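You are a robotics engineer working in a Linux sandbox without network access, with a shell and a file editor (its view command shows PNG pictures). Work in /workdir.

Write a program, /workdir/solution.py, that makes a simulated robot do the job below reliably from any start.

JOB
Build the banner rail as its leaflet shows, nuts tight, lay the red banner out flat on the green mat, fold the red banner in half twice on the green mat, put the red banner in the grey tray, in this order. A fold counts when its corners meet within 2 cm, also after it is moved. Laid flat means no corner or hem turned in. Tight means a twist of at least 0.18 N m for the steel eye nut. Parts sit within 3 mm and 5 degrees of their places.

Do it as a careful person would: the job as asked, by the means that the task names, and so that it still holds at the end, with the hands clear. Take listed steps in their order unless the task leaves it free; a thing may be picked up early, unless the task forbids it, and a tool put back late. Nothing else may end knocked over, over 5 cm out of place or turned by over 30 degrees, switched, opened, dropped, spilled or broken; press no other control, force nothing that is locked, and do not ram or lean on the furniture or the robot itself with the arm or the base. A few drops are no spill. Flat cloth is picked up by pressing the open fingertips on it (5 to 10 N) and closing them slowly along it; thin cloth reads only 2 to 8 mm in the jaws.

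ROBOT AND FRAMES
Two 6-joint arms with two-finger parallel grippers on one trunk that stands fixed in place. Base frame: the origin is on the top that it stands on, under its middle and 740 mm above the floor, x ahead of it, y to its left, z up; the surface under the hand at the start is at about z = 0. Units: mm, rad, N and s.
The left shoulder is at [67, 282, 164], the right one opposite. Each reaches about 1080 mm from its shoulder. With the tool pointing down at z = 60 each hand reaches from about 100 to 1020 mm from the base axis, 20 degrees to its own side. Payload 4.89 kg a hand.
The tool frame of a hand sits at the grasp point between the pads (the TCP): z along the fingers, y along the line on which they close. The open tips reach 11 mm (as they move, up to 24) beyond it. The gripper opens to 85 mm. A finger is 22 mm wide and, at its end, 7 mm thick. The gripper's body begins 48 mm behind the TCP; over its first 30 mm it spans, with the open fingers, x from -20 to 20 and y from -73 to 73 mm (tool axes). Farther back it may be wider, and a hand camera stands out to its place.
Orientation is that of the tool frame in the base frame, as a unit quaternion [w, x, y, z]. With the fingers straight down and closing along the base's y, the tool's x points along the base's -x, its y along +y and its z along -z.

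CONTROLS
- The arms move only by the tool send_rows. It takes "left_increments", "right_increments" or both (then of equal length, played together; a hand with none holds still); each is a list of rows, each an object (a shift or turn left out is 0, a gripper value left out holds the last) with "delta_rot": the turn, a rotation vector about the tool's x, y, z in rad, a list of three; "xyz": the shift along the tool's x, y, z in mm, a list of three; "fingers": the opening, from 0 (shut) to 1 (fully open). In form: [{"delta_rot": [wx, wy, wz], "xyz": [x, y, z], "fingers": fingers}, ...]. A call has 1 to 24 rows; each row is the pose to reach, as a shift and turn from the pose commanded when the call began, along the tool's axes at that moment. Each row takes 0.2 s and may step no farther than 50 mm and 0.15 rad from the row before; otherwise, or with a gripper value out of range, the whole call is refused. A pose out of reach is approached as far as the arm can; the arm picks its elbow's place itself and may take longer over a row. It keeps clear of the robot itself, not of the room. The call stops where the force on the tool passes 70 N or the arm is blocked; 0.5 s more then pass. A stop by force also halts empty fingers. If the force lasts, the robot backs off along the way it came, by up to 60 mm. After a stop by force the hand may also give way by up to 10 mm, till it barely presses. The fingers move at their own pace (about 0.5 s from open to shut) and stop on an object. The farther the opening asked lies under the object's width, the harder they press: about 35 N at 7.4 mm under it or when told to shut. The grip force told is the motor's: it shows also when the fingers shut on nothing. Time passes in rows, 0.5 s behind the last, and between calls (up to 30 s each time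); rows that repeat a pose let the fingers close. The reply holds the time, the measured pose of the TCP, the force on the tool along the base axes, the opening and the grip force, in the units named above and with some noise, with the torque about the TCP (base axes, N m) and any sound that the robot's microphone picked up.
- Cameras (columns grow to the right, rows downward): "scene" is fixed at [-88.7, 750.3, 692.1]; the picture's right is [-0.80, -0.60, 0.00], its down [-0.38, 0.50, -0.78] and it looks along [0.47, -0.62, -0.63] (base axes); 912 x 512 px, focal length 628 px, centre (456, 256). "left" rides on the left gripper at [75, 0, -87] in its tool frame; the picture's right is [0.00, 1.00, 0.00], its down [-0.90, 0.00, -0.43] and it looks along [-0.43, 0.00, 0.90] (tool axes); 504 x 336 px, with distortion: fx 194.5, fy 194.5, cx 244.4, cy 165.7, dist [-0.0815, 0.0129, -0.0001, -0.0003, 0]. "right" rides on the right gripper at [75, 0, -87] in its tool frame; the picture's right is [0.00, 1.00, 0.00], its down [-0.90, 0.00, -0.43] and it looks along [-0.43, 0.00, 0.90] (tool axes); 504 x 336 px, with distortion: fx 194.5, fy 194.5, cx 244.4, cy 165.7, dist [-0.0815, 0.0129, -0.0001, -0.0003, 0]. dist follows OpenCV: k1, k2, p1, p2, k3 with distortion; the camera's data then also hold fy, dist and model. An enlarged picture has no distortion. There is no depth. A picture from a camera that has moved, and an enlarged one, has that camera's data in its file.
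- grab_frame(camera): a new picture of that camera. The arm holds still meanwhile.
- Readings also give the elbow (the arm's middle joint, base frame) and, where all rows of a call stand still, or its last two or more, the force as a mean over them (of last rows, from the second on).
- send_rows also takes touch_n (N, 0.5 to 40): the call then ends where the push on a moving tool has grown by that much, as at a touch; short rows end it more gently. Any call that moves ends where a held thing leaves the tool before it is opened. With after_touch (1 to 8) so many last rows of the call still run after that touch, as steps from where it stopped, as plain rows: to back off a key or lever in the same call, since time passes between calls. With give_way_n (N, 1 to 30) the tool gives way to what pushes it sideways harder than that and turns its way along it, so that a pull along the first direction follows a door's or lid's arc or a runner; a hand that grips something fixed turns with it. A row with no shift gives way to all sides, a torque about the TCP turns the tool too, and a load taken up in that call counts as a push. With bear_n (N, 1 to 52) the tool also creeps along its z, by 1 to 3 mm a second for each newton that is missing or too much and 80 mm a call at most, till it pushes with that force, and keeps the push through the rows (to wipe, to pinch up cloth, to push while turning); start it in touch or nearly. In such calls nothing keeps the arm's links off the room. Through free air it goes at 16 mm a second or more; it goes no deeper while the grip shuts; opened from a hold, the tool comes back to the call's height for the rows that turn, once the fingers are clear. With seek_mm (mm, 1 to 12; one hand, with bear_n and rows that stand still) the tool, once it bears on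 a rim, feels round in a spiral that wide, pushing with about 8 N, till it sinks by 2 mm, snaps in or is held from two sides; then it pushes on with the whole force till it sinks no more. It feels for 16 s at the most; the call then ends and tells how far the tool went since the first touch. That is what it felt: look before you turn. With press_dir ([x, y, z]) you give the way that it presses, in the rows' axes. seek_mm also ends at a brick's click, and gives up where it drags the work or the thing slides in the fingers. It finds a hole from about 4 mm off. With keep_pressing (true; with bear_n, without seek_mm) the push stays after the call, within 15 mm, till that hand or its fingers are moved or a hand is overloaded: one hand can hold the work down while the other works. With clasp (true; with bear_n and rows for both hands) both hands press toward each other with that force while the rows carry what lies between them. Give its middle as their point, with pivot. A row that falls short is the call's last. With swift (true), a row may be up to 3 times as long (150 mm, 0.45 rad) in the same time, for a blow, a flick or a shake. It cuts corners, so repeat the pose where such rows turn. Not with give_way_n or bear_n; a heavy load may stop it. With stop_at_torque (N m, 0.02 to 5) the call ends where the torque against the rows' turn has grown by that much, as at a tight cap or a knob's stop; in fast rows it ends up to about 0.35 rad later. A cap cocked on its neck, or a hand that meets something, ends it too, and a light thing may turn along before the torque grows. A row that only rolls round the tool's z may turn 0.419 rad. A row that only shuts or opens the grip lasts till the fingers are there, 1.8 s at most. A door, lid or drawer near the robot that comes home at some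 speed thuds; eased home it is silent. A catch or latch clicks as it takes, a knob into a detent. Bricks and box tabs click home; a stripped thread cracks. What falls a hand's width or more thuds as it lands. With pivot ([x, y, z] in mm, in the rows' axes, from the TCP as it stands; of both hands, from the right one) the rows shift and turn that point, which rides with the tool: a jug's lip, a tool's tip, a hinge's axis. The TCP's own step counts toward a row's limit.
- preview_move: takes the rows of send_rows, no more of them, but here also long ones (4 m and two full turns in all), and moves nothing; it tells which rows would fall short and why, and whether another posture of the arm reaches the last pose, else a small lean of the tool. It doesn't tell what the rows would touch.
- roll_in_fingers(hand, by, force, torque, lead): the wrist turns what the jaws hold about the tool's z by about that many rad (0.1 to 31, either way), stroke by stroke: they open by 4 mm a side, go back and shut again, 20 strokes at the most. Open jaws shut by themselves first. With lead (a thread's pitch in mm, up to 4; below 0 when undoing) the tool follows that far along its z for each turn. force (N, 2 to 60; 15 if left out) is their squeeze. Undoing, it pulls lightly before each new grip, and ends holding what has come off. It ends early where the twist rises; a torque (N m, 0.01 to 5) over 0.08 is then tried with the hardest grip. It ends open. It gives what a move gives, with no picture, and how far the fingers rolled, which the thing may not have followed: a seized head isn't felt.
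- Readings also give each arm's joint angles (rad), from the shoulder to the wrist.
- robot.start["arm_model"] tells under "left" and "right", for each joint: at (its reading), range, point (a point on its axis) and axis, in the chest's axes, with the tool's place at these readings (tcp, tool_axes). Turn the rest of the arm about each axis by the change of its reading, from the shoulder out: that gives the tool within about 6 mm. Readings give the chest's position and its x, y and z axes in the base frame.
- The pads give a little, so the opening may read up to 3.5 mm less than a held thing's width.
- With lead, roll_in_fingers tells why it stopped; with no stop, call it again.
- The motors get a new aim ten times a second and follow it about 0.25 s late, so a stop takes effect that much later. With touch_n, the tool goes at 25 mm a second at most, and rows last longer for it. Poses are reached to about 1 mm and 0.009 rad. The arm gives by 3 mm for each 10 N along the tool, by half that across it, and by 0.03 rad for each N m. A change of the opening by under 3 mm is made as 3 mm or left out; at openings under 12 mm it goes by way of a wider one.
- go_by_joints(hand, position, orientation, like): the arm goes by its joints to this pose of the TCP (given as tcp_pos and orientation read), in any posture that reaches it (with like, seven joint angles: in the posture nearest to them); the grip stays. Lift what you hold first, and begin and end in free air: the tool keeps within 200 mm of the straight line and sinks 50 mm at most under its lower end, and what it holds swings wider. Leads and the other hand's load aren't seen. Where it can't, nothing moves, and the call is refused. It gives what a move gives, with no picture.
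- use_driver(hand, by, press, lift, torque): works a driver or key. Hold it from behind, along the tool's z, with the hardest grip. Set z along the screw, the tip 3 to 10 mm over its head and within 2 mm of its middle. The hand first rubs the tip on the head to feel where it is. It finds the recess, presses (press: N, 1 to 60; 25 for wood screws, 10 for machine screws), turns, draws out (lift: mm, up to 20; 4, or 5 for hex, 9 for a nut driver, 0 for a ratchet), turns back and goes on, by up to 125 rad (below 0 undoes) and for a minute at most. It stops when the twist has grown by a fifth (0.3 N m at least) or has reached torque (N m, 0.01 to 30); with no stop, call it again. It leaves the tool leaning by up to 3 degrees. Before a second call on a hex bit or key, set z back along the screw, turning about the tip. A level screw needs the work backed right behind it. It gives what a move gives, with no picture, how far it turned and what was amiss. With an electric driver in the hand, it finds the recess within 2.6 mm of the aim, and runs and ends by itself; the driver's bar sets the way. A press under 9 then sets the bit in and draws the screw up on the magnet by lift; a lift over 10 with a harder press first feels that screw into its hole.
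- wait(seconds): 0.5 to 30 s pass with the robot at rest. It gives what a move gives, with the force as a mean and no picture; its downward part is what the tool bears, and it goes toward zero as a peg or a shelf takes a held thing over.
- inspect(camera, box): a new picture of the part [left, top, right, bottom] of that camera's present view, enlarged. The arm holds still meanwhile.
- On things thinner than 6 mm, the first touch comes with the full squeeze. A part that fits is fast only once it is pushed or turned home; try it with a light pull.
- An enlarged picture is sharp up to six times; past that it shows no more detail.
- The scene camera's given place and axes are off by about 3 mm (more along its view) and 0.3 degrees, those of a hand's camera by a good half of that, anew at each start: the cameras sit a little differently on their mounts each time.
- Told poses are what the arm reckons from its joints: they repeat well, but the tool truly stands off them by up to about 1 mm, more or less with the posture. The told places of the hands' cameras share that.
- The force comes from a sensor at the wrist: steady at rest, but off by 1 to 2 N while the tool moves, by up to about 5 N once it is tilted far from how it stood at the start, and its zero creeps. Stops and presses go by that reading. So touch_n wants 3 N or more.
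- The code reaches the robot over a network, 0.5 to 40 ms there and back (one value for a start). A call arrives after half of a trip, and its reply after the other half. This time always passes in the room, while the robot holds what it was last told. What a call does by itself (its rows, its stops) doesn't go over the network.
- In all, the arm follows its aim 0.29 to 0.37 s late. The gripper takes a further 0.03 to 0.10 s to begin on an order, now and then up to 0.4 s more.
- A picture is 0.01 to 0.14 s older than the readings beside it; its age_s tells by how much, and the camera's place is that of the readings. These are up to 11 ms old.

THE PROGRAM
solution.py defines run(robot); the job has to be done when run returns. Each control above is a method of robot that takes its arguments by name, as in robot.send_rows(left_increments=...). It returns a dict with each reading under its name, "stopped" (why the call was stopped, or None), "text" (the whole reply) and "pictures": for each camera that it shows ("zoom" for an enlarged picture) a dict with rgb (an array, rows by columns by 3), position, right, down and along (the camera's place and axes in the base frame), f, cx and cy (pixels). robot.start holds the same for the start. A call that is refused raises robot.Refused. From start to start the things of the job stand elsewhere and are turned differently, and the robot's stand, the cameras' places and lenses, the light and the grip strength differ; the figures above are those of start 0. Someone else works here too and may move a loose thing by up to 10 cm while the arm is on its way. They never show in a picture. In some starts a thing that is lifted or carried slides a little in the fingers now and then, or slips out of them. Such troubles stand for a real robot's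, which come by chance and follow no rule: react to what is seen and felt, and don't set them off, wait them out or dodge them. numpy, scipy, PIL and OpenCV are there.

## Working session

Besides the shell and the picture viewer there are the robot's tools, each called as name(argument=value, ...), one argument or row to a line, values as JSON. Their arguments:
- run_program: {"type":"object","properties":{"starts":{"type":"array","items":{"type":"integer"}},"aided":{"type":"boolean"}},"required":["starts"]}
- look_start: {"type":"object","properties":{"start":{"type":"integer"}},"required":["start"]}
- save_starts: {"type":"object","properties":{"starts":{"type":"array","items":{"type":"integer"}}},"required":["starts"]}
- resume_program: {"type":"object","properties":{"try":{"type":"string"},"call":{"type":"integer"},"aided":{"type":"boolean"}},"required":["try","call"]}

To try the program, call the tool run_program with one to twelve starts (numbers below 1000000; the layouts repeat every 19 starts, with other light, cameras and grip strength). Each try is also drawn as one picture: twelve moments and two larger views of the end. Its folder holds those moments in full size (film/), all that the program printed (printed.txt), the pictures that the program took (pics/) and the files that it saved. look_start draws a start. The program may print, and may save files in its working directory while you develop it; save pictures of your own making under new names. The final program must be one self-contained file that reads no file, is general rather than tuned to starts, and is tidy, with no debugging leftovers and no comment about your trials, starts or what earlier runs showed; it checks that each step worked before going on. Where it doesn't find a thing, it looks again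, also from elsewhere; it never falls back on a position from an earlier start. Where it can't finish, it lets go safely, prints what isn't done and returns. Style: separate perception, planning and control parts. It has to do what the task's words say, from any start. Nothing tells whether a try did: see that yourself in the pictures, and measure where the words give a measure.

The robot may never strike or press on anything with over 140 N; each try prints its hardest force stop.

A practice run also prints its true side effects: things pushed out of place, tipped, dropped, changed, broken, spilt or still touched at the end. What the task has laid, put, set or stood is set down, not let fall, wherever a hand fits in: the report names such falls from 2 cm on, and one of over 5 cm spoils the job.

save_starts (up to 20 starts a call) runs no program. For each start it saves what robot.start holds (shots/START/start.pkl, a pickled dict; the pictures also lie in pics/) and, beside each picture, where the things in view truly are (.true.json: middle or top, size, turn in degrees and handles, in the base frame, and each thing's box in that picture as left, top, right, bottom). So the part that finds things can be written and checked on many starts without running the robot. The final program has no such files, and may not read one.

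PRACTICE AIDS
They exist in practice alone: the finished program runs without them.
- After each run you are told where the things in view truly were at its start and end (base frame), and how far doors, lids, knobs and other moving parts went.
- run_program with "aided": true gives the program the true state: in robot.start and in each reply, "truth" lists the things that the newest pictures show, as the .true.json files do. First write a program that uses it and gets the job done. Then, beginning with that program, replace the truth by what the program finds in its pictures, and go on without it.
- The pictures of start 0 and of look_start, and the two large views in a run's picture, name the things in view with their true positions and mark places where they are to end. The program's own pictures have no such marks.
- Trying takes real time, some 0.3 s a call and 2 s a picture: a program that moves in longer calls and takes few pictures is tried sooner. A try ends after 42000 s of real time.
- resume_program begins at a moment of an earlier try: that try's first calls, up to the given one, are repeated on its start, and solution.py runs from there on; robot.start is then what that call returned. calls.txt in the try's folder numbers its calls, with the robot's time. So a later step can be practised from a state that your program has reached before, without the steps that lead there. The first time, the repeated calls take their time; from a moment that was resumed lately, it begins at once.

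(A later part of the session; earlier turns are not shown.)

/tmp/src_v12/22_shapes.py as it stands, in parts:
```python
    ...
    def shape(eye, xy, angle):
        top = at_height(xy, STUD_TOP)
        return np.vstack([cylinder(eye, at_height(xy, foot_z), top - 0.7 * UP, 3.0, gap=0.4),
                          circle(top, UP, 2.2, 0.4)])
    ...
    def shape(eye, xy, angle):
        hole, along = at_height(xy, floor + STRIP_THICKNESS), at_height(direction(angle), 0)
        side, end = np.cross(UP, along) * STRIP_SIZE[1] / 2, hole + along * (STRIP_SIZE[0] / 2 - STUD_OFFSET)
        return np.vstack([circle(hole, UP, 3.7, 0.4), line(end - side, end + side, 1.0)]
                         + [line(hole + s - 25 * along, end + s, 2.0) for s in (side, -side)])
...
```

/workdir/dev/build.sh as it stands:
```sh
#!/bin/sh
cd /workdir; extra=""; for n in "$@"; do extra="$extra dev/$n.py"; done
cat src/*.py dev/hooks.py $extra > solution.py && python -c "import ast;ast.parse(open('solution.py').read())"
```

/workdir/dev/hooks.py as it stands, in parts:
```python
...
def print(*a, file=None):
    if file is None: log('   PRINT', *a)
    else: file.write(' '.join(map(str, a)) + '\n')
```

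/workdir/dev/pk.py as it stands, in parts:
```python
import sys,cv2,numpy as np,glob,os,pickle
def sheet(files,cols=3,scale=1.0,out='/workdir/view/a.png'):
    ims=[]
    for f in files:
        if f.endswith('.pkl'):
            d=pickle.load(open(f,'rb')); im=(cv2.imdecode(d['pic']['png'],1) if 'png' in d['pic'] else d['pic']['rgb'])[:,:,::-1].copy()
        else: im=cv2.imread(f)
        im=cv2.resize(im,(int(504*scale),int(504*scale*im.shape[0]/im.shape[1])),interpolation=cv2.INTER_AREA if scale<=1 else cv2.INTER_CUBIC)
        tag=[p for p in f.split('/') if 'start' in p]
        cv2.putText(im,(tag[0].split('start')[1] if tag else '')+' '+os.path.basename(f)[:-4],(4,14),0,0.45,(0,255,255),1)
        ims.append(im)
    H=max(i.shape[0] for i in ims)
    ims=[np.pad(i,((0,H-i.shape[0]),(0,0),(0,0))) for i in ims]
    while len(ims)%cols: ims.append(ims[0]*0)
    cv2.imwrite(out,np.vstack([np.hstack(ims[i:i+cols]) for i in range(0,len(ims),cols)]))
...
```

View /workdir/runs/081_start2007/film.png

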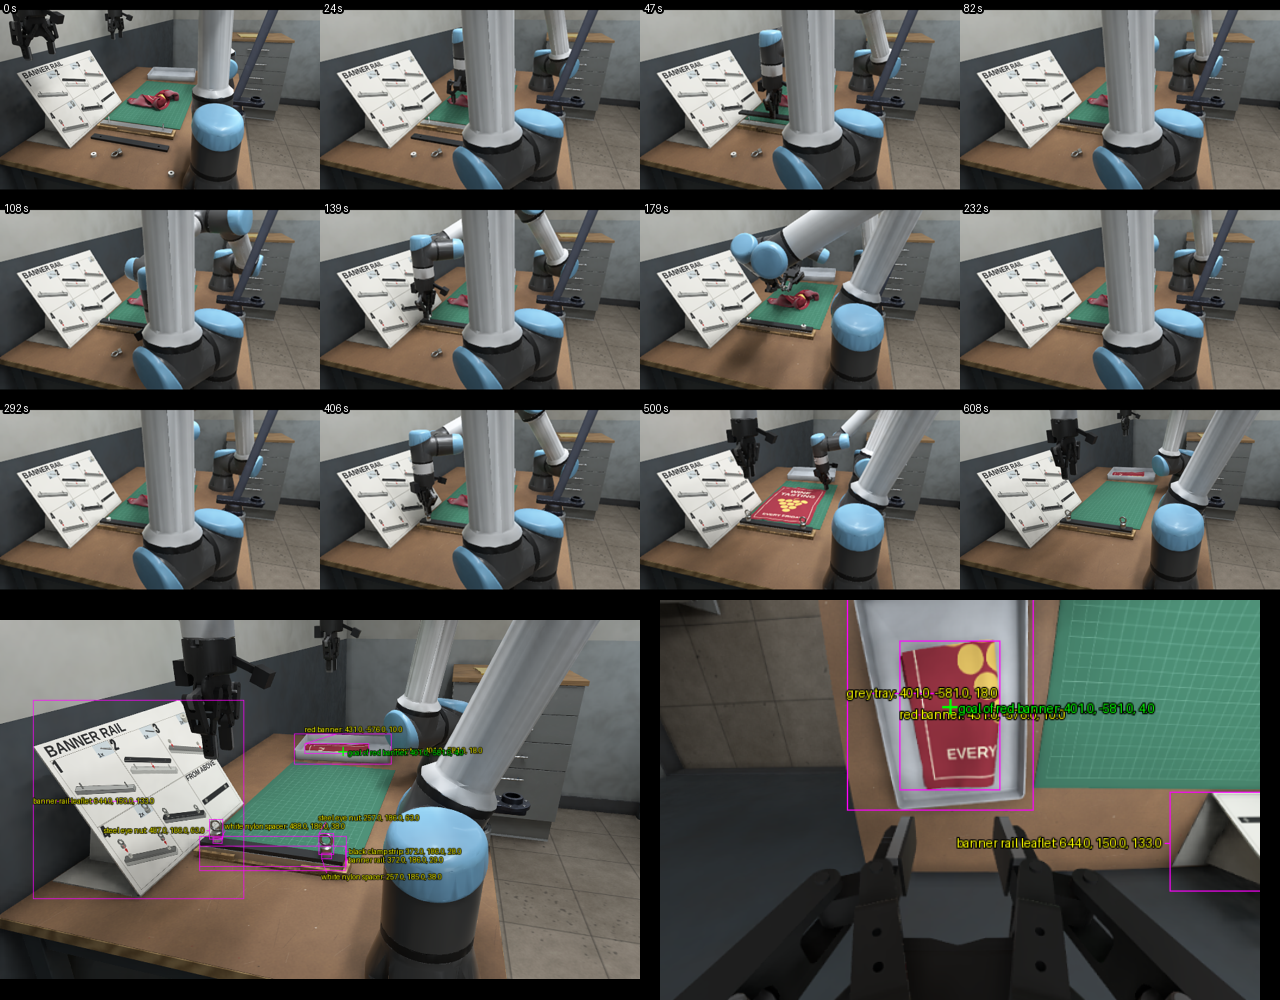

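```bash
cd /workdir && sed -n 79,150p runs/081_start2007/calls.txt | awk '{printf "%s:%s:%s  ", $1,$2,substr($4,1,4)} NR%8==0{print ""}'; echo; cat runs/081_start2007/printed.txt; ls runs/081_start2007/pics | grep png | tr '\n' ' '; cat dev/ulib.py | head -40; ls dev/s*.py | tr '\n' ' '; cat dev/hooks.py
```

```text
79:79.9:send  80:81.9:send  81:82.7:send  82:83.7:send  83:88.1:send  84:89.1:send  85:90.1:send  86:91.1:send  
87:91.1:insp  88:92.8:send  89:92.8:insp  90:92.8:insp  91:92.8:insp  92:92.9:insp  93:97.0:send  94:97.0:insp  
95:97.0:insp  96:97.0:insp  97:97.1:insp  98:98.2:insp  99:99.3:insp  100:100.4:insp  101:101.4:insp  102:102.6:prev  
103:102.6:prev  104:102.6:prev  105:102.6:prev  106:102.6:prev  107:102.6:prev  108:102.6:prev  109:102.6:prev  110:102.6:prev  
111:102.6:prev  112:102.6:prev  113:102.6:prev  114:104.4:send  115:104.4:insp  116:106.4:send  117:108.4:send  118:109.4:send  
119:110.4:send  120:112.4:send  121:113.4:send  122:114.4:send  123:116.4:send  124:116.4:insp  125:117.9:send  126:117.9:insp  
127:117.9:insp  128:117.9:insp  129:118.0:insp  130:119.0:insp  131:120.1:prev  132:122.1:send  133:122.1:insp  134:124.1:send  
135:126.1:send  136:127.2:send  137:128.2:send  138:130.2:send  139:130.9:send  140:132.1:send  141:139.4:send  142:140.4:send  
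143:142.1:send  144:143.8:send  145:144.8:send  146:145.8:send  147:147.2:send  148:147.2:insp  149:147.3:prev  150:148.9:send  

trying again: the flat spacer slipped
trying again: a move was cut short: stopped in row 7 (right hand): the held thing left the tool; the commanded pose is now the measured one
trying again: the flat spacer did not go on
done: the rail is built and the banner lies folded in the tray
000_left.png 000_right.png 000_scene.png 001_left.png 002_right.png 004_right.png 007_zoom.png 008_zoom.png 009_zoom.png 010_zoom.png 011_zoom.png 014_zoom.png 015_zoom.png 016_zoom.png 017_zoom.png 018_zoom.png 019_zoom.png 020_zoom.png 021_zoom.png 023_zoom.png 026_zoom.png 028_zoom.png 030_zoom.png 033_zoom.png 035_zoom.png 038_zoom.png 041_zoom.png 043_zoom.png 045_zoom.png 048_zoom.png 062_zoom.png 064_zoom.png 068_zoom.png 077_zoom.png 080_zoom.png 081_zoom.png 082_zoom.png 083_zoom.png 084_zoom.png 087_zoom.png 102_zoom.png 104_zoom.png 105_zoom.png 106_zoom.png 107_zoom.png 110_zoom.png 111_zoom.png 112_zoom.png 113_zoom.png 114_zoom.png 115_zoom.png 116_zoom.png 117_zoom.png 132_zoom.png 143_zoom.png 145_zoom.png 146_zoom.png 147_zoom.png 148_zoom.png 149_zoom.png 153_zoom.png 171_zoom.png 174_zoom.png 187_zoom.png 191_zoom.png 212_zoom.png 257_zoom.png 259_zoom.png 260_zoom.png 261_zoom.png 263_zoom.png 264_zoom.png 265_zoom.png 266_zoom.png 267_zoom.png 268_zoom.png 269_zoom.png 272_zoom.png 293_zoom.png 335_zoom.png 337_zoom.png 344_zoom.png 346_zoom.png 358_zoom.png 360_zoom.png 372_zoom.png 374_zoom.png 384_zoom.png 386_zoom.png 392_zoom.png 394_zoom.png 395_zoom.png 396_zoom.png 397_zoom.png 399_zoom.png 408_zoom.png 413_zoom.png 420_zoom.png 422_right.png 424_zoom.png 435_right.png 439_zoom.png def zoomat(eyes,hand,p,r,tag):
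    v=eyes.spot(hand,np.array(p,float),r); cv2.imwrite('x_%03d_%s.png'%(CALLN[0],tag),v.rgb[...,::-1])
def setup(robot):
    arms=Arms(robot); eyes=Eyes(arms); scene=Scene(); variants(robot)
    arms.travel({'left':(vec(400,400,330),tool(0)),'right':OVERVIEW},330)
    view=eyes.whole('right'); scene.mat=mat=find_mat([view]); scene.leaflet=arms.leaflet=find_leaflet(view,mat)
    scene.tray=find_tray(view,beside(mat),vec(260,200)); log('mat',show(mat),'tray',show(scene.tray))
    scene.rail=Box(on_mat(mat,0,335),0,RAIL_SIZE)
    return arms,eyes,scene,BannerJob(arms,eyes,scene)

def hang(job,sheet,pinches):
    self=job.folder; mat=job.scene.mat
    slant, left = (1 if sheet.front else -1), np.clip(mat.local(vec(mat.xy[0], 20))[0], 30, 220)
    return on_mat(mat, -30 * slant, left - 275), on_mat(mat, 20 * slant, left)
LIMIT[0]=5000
def hung(robot,mxy=(372,-100)):
    arms=Arms(robot); scene=Scene(); scene.mat=mat=Box(mxy,math.pi/2,MAT_SIZE)
    job=BannerJob(arms,None,scene); tips={h:job.fingers.tips(h) for h in HANDS}
    mid=(tips['left']+tips['right'])[:2]/2; gap=norm(tips['left']-tips['right'])
    pinches=[Pinch(h,mid+vec(SIDE[h]*gap/2,0),vec(0,1),0,tool(0,0.1*SIDE[h]),50,0) for h in HANDS]
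    return arms,scene,job,pinches,mid
def lay1(job,pinches,start,end,course=None,step=30):
    self=job.folder
    stages = [self.held_at(pinches, start + unit(end - start) * ahead, height, tilt)
              for (ahead, height), tilt in zip(course or descent(HALF_HANG, norm(end - start)), (0.35, 0.35, 0.35, 0.6))]
    job.fingers.carry(stages+[self.held_at(pinches, end, 12, 0.6)], step=step); logc('laid')
    c=corners(); return max(norm(c[0]-c[3]),norm(c[1]-c[2]))>17
def watch(arms,n):
    for k in range(n):
        arms.call('wait',seconds=0.5); arms.call('grab_frame',camera='right'); logc('t%.2f'%arms.state['time_s'])
dev/s1.py dev/s2.py dev/s3.py dev/s4.py dev/sc.py dev/sheet.py dev/sim.py dev/sp.py dev/sq.py dev/st.py dev/sv.py dev/sv2.py 
import pickle, time, sys, traceback
REAL_RUN = run
T0 = time.time(); PICN = [0]; TRUTH = {}
def log(*a):
    with open('log.txt', 'a') as f: print(*a, file=f)
def _who(skip=()):
    f = sys._getframe(2); names = []
    while f and len(names) < 2:
        n = f.f_code.co_name
        if n not in ('call', 'roll', 'play', 'follow', 'move', 'shift', 'travel', 'enlarge', 'spot', 'area', 'whole', 'reach', '<lambda>', '<listcomp>', '<genexpr>', '<dictcomp>', '_call', '_call2', '_w') : names.append(n)
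        f = f.f_back
    return '<'.join(names)
def f1(v): return '(' + ','.join('%.1f' % x for x in v) + ')'
LIMIT = [520]
_call0 = Arms.call; CALLN = [0]
def _call(self, control, **k):
    CALLN[0] += 1
    if self.state['time_s'] > LIMIT[0]: raise SystemError('dev time limit')
    try: r = _call0(self, control, **k)
    except Exception as e:
        log(CALLN[0], 'REFUSED', _who(), control, str(e)[:200]); raise
    tr = r.get('truth') or []
    tr = tr['things'] if isinstance(tr, dict) else tr
    TRUTH['now'] = tr
    if control in ('grab_frame', 'inspect'):
        pic = dict(r['pictures']['zoom' if control == 'inspect' else k['camera']]); PICN[0] += 1
        pic['png'] = cv2.imencode('.png', np.asarray(pic.pop('rgb')))[1]
        name = '%03d_%s' % (PICN[0], _who().split('<')[0])
        pickle.dump({'pic': pic, 'truth': tr, 'hand': k['camera'], 'mount': TRUTH.get('mount', {}).get(k['camera']), 'state': {a: b for a, b in self.state.items() if a not in ('pictures', 'truth', 'text', 'arm_model')}}, open(name + '.pkl', 'wb'))
        log(CALLN[0], '  pic', name)
    elif control == 'preview_move':
        if not r['text'].startswith('every'): log(CALLN[0], '  no', _who(), r['text'][:110].replace('\n', ' '))
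    else:
        hs = [h for h in HANDS if h + '_increments' in k or k.get('hand') == h] or HANDS
        opt = ' '.join('%s=%.2g' % (a, b) for a, b in k.items() if isinstance(b, (int, float)) and a != 'swift')
        for key in r:
            if 'sound' in key and r[key]: log('   SOUND', r[key])
        s = (r['stopped'] or ''); s = s.split('): ')[-1][:45] if s else ''
        log(CALLN[0], r['time_s'], _who(), opt, *['%s%s F%s T%.2f j%.2f w%.1f' % (h[0], f1(r[h + '_tcp_pos']), f1(r.get(h + '_mean force', r[h + '_ft_force'])), r[h + '_ft_torque'][2], r[h + '_joint angles'][-1], r[h + '_width']) for h in hs], ('STOP ' + s) if s else '')
    return r
Arms.call = _call
_eyes0 = Eyes.__init__
def _eyes(self, arms):
    _eyes0(self, arms); TRUTH['mount'] = self.mount
Eyes.__init__ = _eyes
def show(x):
    if isinstance(x, Sighting): return '[%s %s %.0f s%.2f]' % (x.kind, f1(x.xy), math.degrees(x.angle), x.score)
    if isinstance(x, Box): return '[box %s %.1f %s]' % (f1(x.xy), math.degrees(x.angle), f1(x.size))
    if isinstance(x, Grasp): return '[grasp %s %s o%.0f yaw%.2f lean%.2f>%.2f]' % (x.part.kind, x.hand, x.hold.offset, x.yaw, x.lean, x.towards)
    if isinstance(x, np.ndarray): return f1(x.ravel()[:12])
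    if isinstance(x, (list, tuple)): return '(' + ' '.join(show(y) for y in x) + ')'
    if isinstance(x, float): return '%.2f' % x
    return str(x)[:150]
def trace(owner, *names):
    for name in names:
        def make(fn, name):
            def _w(*a, **k):
                r = fn(*a, **k); log('   =', name, show(r)); return r
            return _w
        if owner is None: globals()[name] = make(globals()[name], name)
        else: setattr(owner, name, make(getattr(owner, name), name))
def truths(*keys):
    log('   truth', *['%s%s/%s/%s' % (t['name'].split()[-1], f1(t.get('centre', t.get('top'))), t.get('yaw'), t.get('tilt')) for t in TRUTH.get('now', []) if any(k in t['name'] for k in keys)])
def guarded(go):
    def run(robot):
        try: go(robot)
        except Exception: log(traceback.format_exc())
        log('real', time.time() - T0)
    return run

def print(*a, file=None):
    if file is None: log('   PRINT', *a)
    else: file.write(' '.join(map(str, a)) + '\n')
```

```bash
cd /workdir && cat dev/f4.py; cat dev/pk.py | head -30; cd runs/081_start2007/pics && python - <<'EOF'
import cv2,numpy as np
names=['062','064','068','077','087','102','104','107','110','117','132','143','145','146','149','153','171','174','187','191']
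ims=[]
for n in names:
    im=cv2.imread(n+'_zoom.png'); s=min(300/im.shape[1],240/im.shape[0]); im=cv2.resize(im,None,fx=s,fy=s,interpolation=cv2.INTER_AREA)
    c=np.zeros((240,300,3),np.uint8); c[:im.shape[0],:im.shape[1]]=im; cv2.putText(c,n,(4,18),0,0.6,(0,255,255),2); ims.append(c)
cv2.imwrite('/workdir/view/a.png',np.vstack([np.hstack(ims[i:i+5]) for i in range(0,20,5)]))
EOF
```

```text
# full job with logs (after f2)
trace(None,'fit_part','find_bar','find_mat','find_leaflet','calibrate_mount')
trace(Bench,'choose_grasp','lower')
trace(RailBuilder,'fit_strip','fit_spacer','fit_nut','look_at_stud','measure_strip')
def _rail_done(a,r):
    sc=a[0].scene; log('mat',show(sc.mat),'tray',show(sc.tray)); log('   = RAIL'); LIMIT[0]=a[0].arms.state['time_s']+CLOTH_TIME[0]
CLOTH_TIME=[300]
after(RailBuilder,'build',_rail_done)
def go(robot):
    variants(robot); REAL_RUN(robot); log('DONE')
LIMIT[0]=620
run=guarded(go)
import sys,cv2,numpy as np,glob,os,pickle
def sheet(files,cols=3,scale=1.0,out='/workdir/view/a.png'):
    ims=[]
    for f in files:
        if f.endswith('.pkl'):
            d=pickle.load(open(f,'rb')); im=(cv2.imdecode(d['pic']['png'],1) if 'png' in d['pic'] else d['pic']['rgb'])[:,:,::-1].copy()
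        else: im=cv2.imread(f)
        im=cv2.resize(im,(int(504*scale),int(504*scale*im.shape[0]/im.shape[1])),interpolation=cv2.INTER_AREA if scale<=1 else cv2.INTER_CUBIC)
        tag=[p for p in f.split('/') if 'start' in p]
        cv2.putText(im,(tag[0].split('start')[1] if tag else '')+' '+os.path.basename(f)[:-4],(4,14),0,0.45,(0,255,255),1)
        ims.append(im)
    H=max(i.shape[0] for i in ims)
    ims=[np.pad(i,((0,H-i.shape[0]),(0,0),(0,0))) for i in ims]
    while len(ims)%cols: ims.append(ims[0]*0)
    cv2.imwrite(out,np.vstack([np.hstack(ims[i:i+cols]) for i in range(0,len(ims),cols)]))
if __name__=='__main__':
    sheet(sys.argv[3:],int(sys.argv[1]),float(sys.argv[2]))
```

View /workdir/view/a.png

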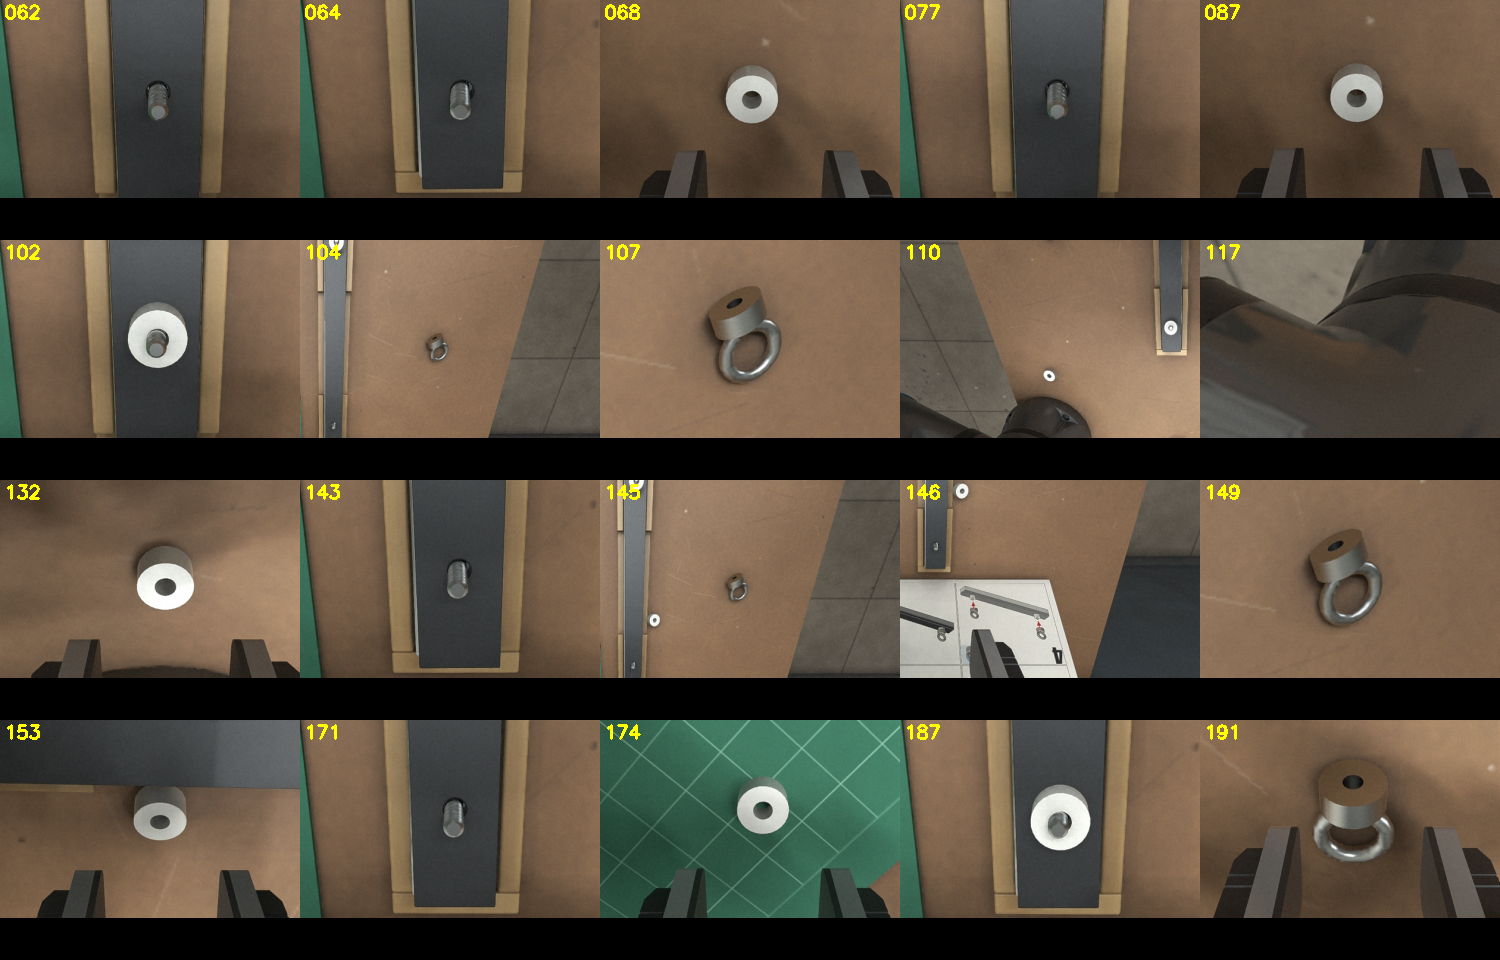

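```bash
cd /workdir && echo "LIMIT[0]=150" > dev/s5.py && dev/build.sh f2 v4 v6 f4 s5 && sed -i 's/^LIMIT\[0\]=150$/LIMIT[0]=150/' solution.py && tail -3 solution.py && cat dev/v6.py
```

```text
LIMIT[0]=620
run=guarded(go)
LIMIT[0]=150
import os
def start_no():
    try: return int(os.getcwd().rsplit('start',1)[-1])
    except ValueError: return 0
LIMIT[0]=520
def variants(robot):
    k=start_no()%2
    log('   = VAR%d'%k)
after(Sheet,'juts',lambda a,r:log('   = JUT%.0f,%.0f'%tuple(r)))
```

run_program(
  starts=[2007],
  aided=true,
)

```text
start 2007: the program ran to its end; ended at 151 s after 133 calls; force stops 0; side effects: rail eye is still touched; picture: runs/082_start2007/film.png
truly, at the start (base frame, mm): black clamp strip middle [364.0, 271.0, 5.0], turned -1.0 degrees; white nylon spacer middle [446.0, 372.0, 5.0], turned 63.0 degrees; white nylon spacer middle [176.0, 391.0, 5.0], turned -85.0 degrees; steel eye nut middle [375.0, 348.0, 8.0], turned 125.0 degrees; red banner middle [367.0, -94.0, 25.0], its own corners [[288.0, -198.0, 4.0], [391.0, -157.0, 4.0], [525.0, -120.0, 6.0], [369.0, -22.0, 29.0]], 23% lying open; grey tray top [401.0, -581.0, 4.0], turned -84.0 degrees; banner rail leaflet middle [644.0, 150.0, 133.0], turned -90.0 degrees; banner rail middle [372.0, 185.0, 29.0], turned 0.0 degrees
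truly, at the end (base frame, mm): black clamp strip middle [372.0, 185.0, 29.0], turned 0.0 degrees; white nylon spacer middle [256.0, 185.0, 38.0], turned 9.0 degrees; white nylon spacer middle [486.0, 184.0, 38.0], turned 111.0 degrees; steel eye nut middle [258.0, 186.0, 83.0], turned 6.0 degrees; steel eye nut middle [375.0, 348.0, 8.0], turned 125.0 degrees; red banner middle [367.0, -94.0, 25.0], its own corners [[288.0, -198.0, 4.0], [391.0, -157.0, 4.0], [525.0, -120.0, 6.0], [369.0, -22.0, 29.0]], 23% lying open; banner rail middle [371.0, 184.0, 29.0], turned 0.0 degrees; banner rail leaflet middle [644.0, 150.0, 133.0], turned -90.0 degrees
```

```bash
cd /workdir && cat > solution.py <<'EOF'
def run(robot):
    print(robot.start["stopped"])
    print(robot.start["text"][:900])
EOF
sed -n 131,150p runs/081_start2007/calls.txt | tr '\n' ';'
```

```text
131 120.1 s preview_move;132 122.1 s send_rows;133 122.1 s inspect;134 124.1 s send_rows;135 126.1 s send_rows;136 127.2 s send_rows;137 128.2 s send_rows;138 130.2 s send_rows;139 130.9 s send_rows;140 132.1 s send_rows;141 139.4 s send_rows;142 140.4 s send_rows;143 142.1 s send_rows;144 143.8 s send_rows;145 144.8 s send_rows;146 145.8 s send_rows;147 147.2 s send_rows;148 147.2 s inspect;149 147.3 s preview_move;150 148.9 s send_rows;
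```

resume_program(
  try="081_start2007",
  call=142,
)

```text
start 2007: the program ran to its end; ended at 140 s after 0 calls; force stops 0; side effects: rail spacer is still touched; picture: runs/083_start2007/film.png
truly, at the start (base frame, mm): black clamp strip middle [364.0, 271.0, 5.0], turned -1.0 degrees; white nylon spacer middle [446.0, 372.0, 5.0], turned 63.0 degrees; white nylon spacer middle [176.0, 391.0, 5.0], turned -85.0 degrees; steel eye nut middle [375.0, 348.0, 8.0], turned 125.0 degrees; red banner middle [367.0, -94.0, 25.0], its own corners [[288.0, -198.0, 4.0], [391.0, -157.0, 4.0], [525.0, -120.0, 6.0], [369.0, -22.0, 29.0]], 23% lying open; grey tray top [401.0, -581.0, 4.0], turned -84.0 degrees; banner rail leaflet middle [644.0, 150.0, 133.0], turned -90.0 degrees; banner rail middle [372.0, 185.0, 29.0], turned 0.0 degrees
truly, at the end (base frame, mm): black clamp strip middle [371.0, 184.0, 29.0], turned 0.0 degrees; white nylon spacer middle [255.0, 185.0, 38.0], turned 2.0 degrees; white nylon spacer middle [487.0, 184.0, 75.0], turned 108.0 degrees; steel eye nut middle [375.0, 348.0, 8.0], turned 125.0 degrees; red banner middle [367.0, -94.0, 25.0], its own corners [[288.0, -198.0, 4.0], [391.0, -157.0, 4.0], [525.0, -120.0, 6.0], [369.0, -22.0, 29.0]], 23% lying open; banner rail middle [371.0, 184.0, 29.0], turned 0.0 degrees; banner rail leaflet middle [644.0, 150.0, 133.0], turned -90.0 degrees
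None
time_s: 140.4
left_tcp_pos: [-242.1, 793.5, 349.8]
left_orientation: [0.0, 0.903, -0.431, 0.001]
left_ft_force: [-0.1, -0.3, -0.1]
left_ft_torque: [0.06, 0.01, -0.01]
left_width: 85.1
left_grasp_force: 0.0
left_joint angles: [-2.534, -0.072, 0.0, 1.632, 1.559, 1.571, -0.281]
left_elbow: [88.9, 407.9, 588.1]
right_tcp_pos: [489.8, 183.3, 92.8]
right_orientation: [0.004, -0.001, 1.0, 0.002]
right_ft_force: [0.3, 0.2, -0.4]
right_ft_torque: [-0.01, 0.04, -0.03]
right_width: 17.3
right_grasp_force: 37.9
right_joint angles: [0.771, 0.684, 0.0, 1.306, 1.997, 1.573, 0.768]
right_elbow: [248.0, -227.9, 493.0]
right joints allow a turn about the tool's z of: [2.269, -3.84]
chest position: [0.2, 0.0, 164.0]
chest axes: [[1.0, 0.0, 0.0], [0.0, 1.0, 0.0], [0.0, 0.0, 1.0]]
```

```bash
cd /workdir && cat > solution.py <<'EOF'
def run(robot):
    s = robot.start
    print(s["stopped"], s["right_tcp_pos"], s["right_ft_force"], s["right_width"])
    print([l for l in s["text"].split("\n") if not l.startswith(("left_", "right_", "chest", "time"))])
EOF
```

```text
(no output)
```

resume_program(
  try="081_start2007",
  call=141,
)

```text
start 2007: the program ran to its end; ended at 139 s after 0 calls; force stops 0; side effects: rail spacer is still touched; picture: runs/084_start2007/film.png
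truly, at the start (base frame, mm): black clamp strip middle [364.0, 271.0, 5.0], turned -1.0 degrees; white nylon spacer middle [446.0, 372.0, 5.0], turned 63.0 degrees; white nylon spacer middle [176.0, 391.0, 5.0], turned -85.0 degrees; steel eye nut middle [375.0, 348.0, 8.0], turned 125.0 degrees; red banner middle [367.0, -94.0, 25.0], its own corners [[288.0, -198.0, 4.0], [391.0, -157.0, 4.0], [525.0, -120.0, 6.0], [369.0, -22.0, 29.0]], 23% lying open; grey tray top [401.0, -581.0, 4.0], turned -84.0 degrees; banner rail leaflet middle [644.0, 150.0, 133.0], turned -90.0 degrees; banner rail middle [372.0, 185.0, 29.0], turned 0.0 degrees
truly, at the end (base frame, mm): black clamp strip middle [371.0, 185.0, 29.0], turned 0.0 degrees; white nylon spacer middle [255.0, 185.0, 38.0], turned 2.0 degrees; white nylon spacer middle [487.0, 184.0, 50.0], turned 108.0 degrees; steel eye nut middle [375.0, 348.0, 8.0], turned 125.0 degrees; red banner middle [367.0, -94.0, 25.0], its own corners [[288.0, -198.0, 4.0], [391.0, -157.0, 4.0], [525.0, -120.0, 6.0], [369.0, -22.0, 29.0]], 23% lying open; banner rail middle [371.0, 184.0, 29.0], turned 0.0 degrees; banner rail leaflet middle [644.0, 150.0, 133.0], turned -90.0 degrees
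stopped in row 2 (right hand): it sank and bears again, or is held from two sides; the commanded pose is now the measured one [489.8, 183.0, 68.2] [0.3, 0.8, 1.2] 17.3
["right joints allow a turn about the tool's z of: [2.269, -3.84]", 'the right tool went since the first touch: [2.5, -2.4, -7.4]', 'stopped in row 2 (right hand): it sank and bears again, or is held from two sides; the commanded pose is now the measured one']
```

```bash
cd /workdir && python - <<'EOF'
L=[l.split() for l in open('runs/081_start2007/calls.txt')]
t=0; out=[]
for l in L:
    n,tt,c=int(l[0]),float(l[1]),l[3]
    out.append('%d:%s%.1f'%(n,{'send_rows':'','inspect':'I','preview_move':'P','grab_frame':'G'}.get(c,c),tt-t)); t=tt
for i in range(39,len(out),20): print(' '.join(out[i:i+20]))
EOF
```

```text
40:P0.2 41:1.4 42:I0.0 43:1.0 44:2.1 45:1.6 46:1.0 47:1.2 48:0.8 49:2.2 50:1.0 51:1.0 52:1.2 53:I0.0 54:2.4 55:I0.0 56:P0.1 57:1.7 58:I0.0 59:1.9
60:2.9 61:1.0 62:1.1 63:1.0 64:1.0 65:1.7 66:I0.0 67:1.7 68:I0.1 69:I0.0 70:I0.0 71:I0.0 72:I0.9 73:P1.2 74:1.6 75:I0.0 76:1.8 77:2.1 78:1.0 79:1.0
80:2.0 81:0.8 82:1.0 83:4.4 84:1.0 85:1.0 86:1.0 87:I0.0 88:1.7 89:I0.0 90:I0.0 91:I0.0 92:I0.1 93:4.1 94:I0.0 95:I0.0 96:I0.0 97:I0.1 98:I1.1 99:I1.1
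100:I1.1 101:I1.0 102:P1.2 103:P0.0 104:P0.0 105:P0.0 106:P0.0 107:P0.0 108:P0.0 109:P0.0 110:P0.0 111:P0.0 112:P0.0 113:P0.0 114:1.8 115:I0.0 116:2.0 117:2.0 118:1.0 119:1.0
120:2.0 121:1.0 122:1.0 123:2.0 124:I0.0 125:1.5 126:I0.0 127:I0.0 128:I0.0 129:I0.1 130:I1.0 131:P1.1 132:2.0 133:I0.0 134:2.0 135:2.0 136:1.1 137:1.0 138:2.0 139:0.7
140:1.2 141:7.3 142:1.0 143:1.7 144:1.7 145:1.0 146:1.0 147:1.4 148:I0.0 149:P0.1 150:1.6 151:I0.1 152:1.8 153:2.1 154:1.0 155:1.0 156:1.6 157:0.8 158:1.1 159:2.9
160:1.0 161:1.0 162:1.1 163:I0.0 164:P0.2 165:1.7 166:I0.0 167:2.0 168:2.1 169:1.0 170:1.0 171:2.1 172:4.2 173:1.2 174:1.0 175:1.0 176:1.0 177:1.4 178:2.0 179:1.4
180:1.0 181:1.1 182:5.2 183:P0.0 184:2.0 185:I0.0 186:2.0 187:2.0 188:1.0 189:1.1 190:3.2 191:0.8 192:1.0 193:10.8 194:1.0 195:3.5 196:3.2 197:2.4 198:3.4 199:2.5
200:3.2 201:2.9 202:3.2 203:2.9 204:3.4 205:2.4 206:3.4 207:2.5 208:3.2 209:2.6 210:3.4 211:2.9 212:3.6 213:2.6 214:3.2 215:2.4 216:3.4 217:1.6 218:1.0 219:1.2
220:1.0 221:1.0 222:1.5 223:I0.0 224:1.8 225:I0.0 226:I0.0 227:I0.0 228:3.1 229:I0.0 230:I0.1 231:I0.0 232:I0.0 233:I1.1 234:I1.1 235:I1.2 236:P1.1 237:2.2 238:I0.0 239:2.0
240:2.0 241:1.0 242:1.0 243:3.4 244:4.0 245:1.2 246:1.2 247:1.0 248:1.0 249:1.4 250:2.9 251:1.6 252:1.0 253:1.0 254:4.5 255:P0.0 256:2.1 257:I0.0 258:1.9 259:2.1
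260:1.0 261:1.0 262:3.4 263:0.8 264:1.1 265:8.1 266:1.0 267:3.7 268:3.6 269:2.5 270:3.6 271:2.4 272:3.2 273:2.9 274:3.2 275:2.5 276:3.4 277:2.4 278:3.2 279:2.4
280:3.4 281:2.5 282:3.2 283:2.4 284:3.4 285:2.5 286:3.2 287:2.4 288:3.4 289:1.4 290:1.0 291:1.4 292:1.0 293:3.4 294:I0.0 295:2.0 296:I0.0 297:1.2 298:3.6 299:1.2
300:3.8 301:3.6 302:1.6 303:I0.0 304:1.5 305:I0.0 306:1.2 307:2.6 308:1.2 309:3.0 310:1.2 311:1.2 312:3.0 313:2.4 314:1.2 315:1.6 316:I0.0 317:1.5 318:I0.0 319:1.2
320:2.6 321:1.2 322:3.2 323:1.2 324:1.2 325:3.2 326:2.4 327:1.0 328:1.6 329:I0.1 330:2.5 331:I0.0 332:2.0 333:1.7 334:1.0 335:2.0 336:2.0 337:1.6 338:1.6 339:1.7
340:I0.0 341:2.2 342:I0.0 343:1.2 344:1.8 345:2.4 346:1.9 347:2.1 348:I0.0 349:2.1 350:I0.0 351:I0.0 352:I0.1 353:I0.0 354:2.3 355:I0.0 356:1.3 357:8.4 358:1.2 359:4.4
360:3.6 361:2.0 362:1.6 363:I0.0 364:3.5 365:2.6 366:4.0 367:2.6 368:I0.0 369:3.0 370:3.2 371:2.5 372:3.0 373:1.5 374:I0.0 375:1.9 376:G0.0 377:2.2 378:I0.0 379:2.1
380:1.8 381:2.6 382:4.4 383:2.4 384:1.4 385:2.1 386:3.6 387:4.4 388:G0.0 389:4.7 390:2.4 391:2.2 392:I0.0
```

resume_program(
  try="081_start2007",
  call=300,
)

```text
start 2007: the program ran to its end; ended at 458 s after 0 calls; force stops 2, the hardest at 132 N; side effects: none; picture: runs/085_start2007/film.png
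truly, at the start (base frame, mm): black clamp strip middle [364.0, 271.0, 5.0], turned -1.0 degrees; white nylon spacer middle [446.0, 372.0, 5.0], turned 63.0 degrees; white nylon spacer middle [176.0, 391.0, 5.0], turned -85.0 degrees; steel eye nut middle [375.0, 348.0, 8.0], turned 125.0 degrees; red banner middle [367.0, -94.0, 25.0], its own corners [[288.0, -198.0, 4.0], [391.0, -157.0, 4.0], [525.0, -120.0, 6.0], [369.0, -22.0, 29.0]], 23% lying open; grey tray top [401.0, -581.0, 4.0], turned -84.0 degrees; banner rail leaflet middle [644.0, 150.0, 133.0], turned -90.0 degrees; banner rail middle [372.0, 185.0, 29.0], turned 0.0 degrees
truly, at the end (base frame, mm): black clamp strip middle [373.0, 183.0, 29.0], turned 0.0 degrees; white nylon spacer middle [258.0, 183.0, 38.0], turned 28.0 degrees; white nylon spacer middle [488.0, 184.0, 38.0], turned 132.0 degrees; steel eye nut middle [37.0, 172.0, 8.0], turned -7.0 degrees; steel eye nut middle [258.0, 184.0, 63.0], turned -116.0 degrees; red banner middle [367.0, -94.0, 25.0], its own corners [[288.0, -198.0, 4.0], [391.0, -157.0, 4.0], [525.0, -120.0, 6.0], [369.0, -22.0, 29.0]], 23% lying open; grey tray top [401.0, -581.0, 4.0], turned -84.0 degrees; banner rail middle [373.0, 184.0, 29.0], turned 0.0 degrees; banner rail leaflet middle [644.0, 150.0, 133.0], turned -90.0 degrees
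None [459.6, 268.6, 130.3] [-1.8, -1.2, 0.0] 0.0
['right hand out of reach, approached as far as the arm can: row 3 (row 3: joint 3 at its end (1 is at the shoulder); short by 23.0 mm and 0.017 rad)', "right joints allow a turn about the tool's z of: [0.524, -5.585]", 'stops so far: 2, the hardest at 132 N']
```

```bash
cd /workdir && cat src/*.py > solution.py && cmp solution.py /tmp/solution_081.py && python - <<'EOF'
import cv2,numpy as np
ims=[]
for s in range(2000,2012):
    im=cv2.imread('runs/081_start%d/film.png'%s)[600:]
    im=cv2.resize(im,None,fx=0.6,fy=0.6,interpolation=cv2.INTER_AREA); cv2.putText(im,str(s),(4,22),0,0.7,(0,255,255),2); ims.append(im)
cv2.imwrite('view/a.png',np.vstack([np.hstack(ims[i:i+2]) for i in range(0,12,2)]))
EOF
grep -h "STOP" runs/0[2-8]*/log.txt | sed 's/.*STOP //' | sed 's/[0-9.]\+/N/g' | sort | uniq -c | sort -rn | head -20; grep -H "STOP" runs/*/log.txt | grep -i "STOP.*force" | cut -c1-230 | tail -20
```

```text
    235 the force on the tool changed by as much as w
     63 the held thing left the tool; the commanded p
     61 the torque grew by the amount asked; the comm
     49 it sank and bears again, or is held from two 
     15 the force on the tool passed its limit at N 
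      1 the arm was blocked; the commanded pose is no
      1 the arm was blocked (hand on the other arm); 
runs/062_start323/log.txt:99 105.6 lower<set_aside touch_n=4 r(359.4,120.5,29.2) F(1.0,-0.4,3.1) T0.05 j0.95 w28.0 STOP the force on the tool changed by as much as w
runs/062_start323/log.txt:119 127.7 lower<thread_on touch_n=5 r(368.9,236.7,49.1) F(0.7,-0.1,0.9) T0.01 j0.94 w28.0 STOP the force on the tool changed by as much as w
runs/063_start313/log.txt:43 42.6 grip<take touch_n=8 r(335.7,309.4,31.8) F(-0.3,-0.6,1.7) T0.00 j0.95 w42.3 STOP the force on the tool changed by as much as w
runs/063_start313/log.txt:122 126.3 lower<thread_on touch_n=5 r(371.9,233.5,49.2) F(-0.2,-0.1,1.0) T-0.03 j0.94 w28.0 STOP the force on the tool changed by as much as w
runs/063_start317/log.txt:69 76.8 lower<drag_aside touch_n=4 r(322.1,146.0,32.4) F(0.4,0.3,1.4) T0.01 j0.92 w0.0 STOP the force on the tool changed by as much as w
runs/063_start317/log.txt:109 119.9 lower<thread_on touch_n=5 r(321.7,184.6,49.0) F(-0.3,0.2,1.3) T-0.01 j0.96 w28.0 STOP the force on the tool changed by as much as w
runs/063_start318/log.txt:71 70.6 lower<drag_aside touch_n=4 r(322.8,186.7,57.0) F(-1.0,-0.4,1.3) T0.01 j0.96 w0.0 STOP the force on the tool changed by as much as w
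runs/063_start318/log.txt:95 98.6 lower<drag_aside touch_n=4 r(316.3,229.9,51.9) F(-0.9,-0.1,1.2) T0.02 j1.00 w0.0 STOP the force on the tool changed by as much as w
runs/063_start318/log.txt:147 152.3 lower<set_aside touch_n=4 r(322.4,69.7,26.8) F(-1.1,-0.6,1.6) T0.02 j0.83 w28.1 STOP the force on the tool changed by as much as w
runs/063_start318/log.txt:167 174.2 lower<thread_on touch_n=5 r(320.1,185.2,49.0) F(-1.2,0.1,1.2) T0.02 j0.96 w28.1 STOP the force on the tool changed by as much as w
runs/063_start325/log.txt:89 88.5 lower<thread_on touch_n=5 r(370.5,233.5,49.3) F(0.2,0.3,1.0) T0.03 j0.94 w27.9 STOP the force on the tool changed by as much as w
runs/063_start327/log.txt:71 73.1 lower<drag_aside touch_n=4 r(324.2,227.9,32.8) F(-0.6,0.5,1.3) T0.01 j0.99 w0.0 STOP the force on the tool changed by as much as w
runs/063_start327/log.txt:111 113.4 lower<thread_on touch_n=5 r(322.5,185.4,49.3) F(-0.4,0.3,0.6) T0.00 j0.95 w28.1 STOP the force on the tool changed by as much as w
runs/063_start329/log.txt:45 46.7 lower<set_aside touch_n=4 l(377.8,170.3,30.0) F(0.3,0.5,-0.8) T0.01 j0.29 w28.1 STOP the force on the tool changed by as much as w
runs/063_start329/log.txt:91 97.4 lower<drag_aside touch_n=4 r(371.0,243.9,32.5) F(0.0,-0.2,1.1) T0.01 j0.95 w0.0 STOP the force on the tool changed by as much as w
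runs/082_start2007/log.txt:49 50.5 lower<thread_on touch_n=5 r(373.1,185.0,49.5) F(0.0,0.6,0.1) T0.00 j0.89 w28.2 STOP the force on the tool changed by as much as w
runs/082_start2007/log.txt:65 69.1 lower<thread_on touch_n=5 r(257.6,185.1,58.6) F(0.1,0.2,0.7) T-0.02 j1.04 w17.6 STOP the force on the tool changed by as much as w
runs/082_start2007/log.txt:89 85.9 lower<set_aside touch_n=4 r(367.5,71.9,30.2) F(0.5,0.6,0.9) T0.00 j-0.01 w17.3 STOP the force on the tool changed by as much as w
runs/082_start2007/log.txt:101 98.8 lower<thread_on touch_n=5 r(487.3,185.8,76.3) F(0.2,0.0,0.2) T0.00 j0.78 w17.3 STOP the force on the tool changed by as much as w
runs/082_start2007/log.txt:122 133.9 lower<stand_up touch_n=4 l(370.9,75.3,42.6) F(-0.2,0.2,1.3) T0.01 j0.54 w6.1 STOP the force on the tool changed by as much as w
```

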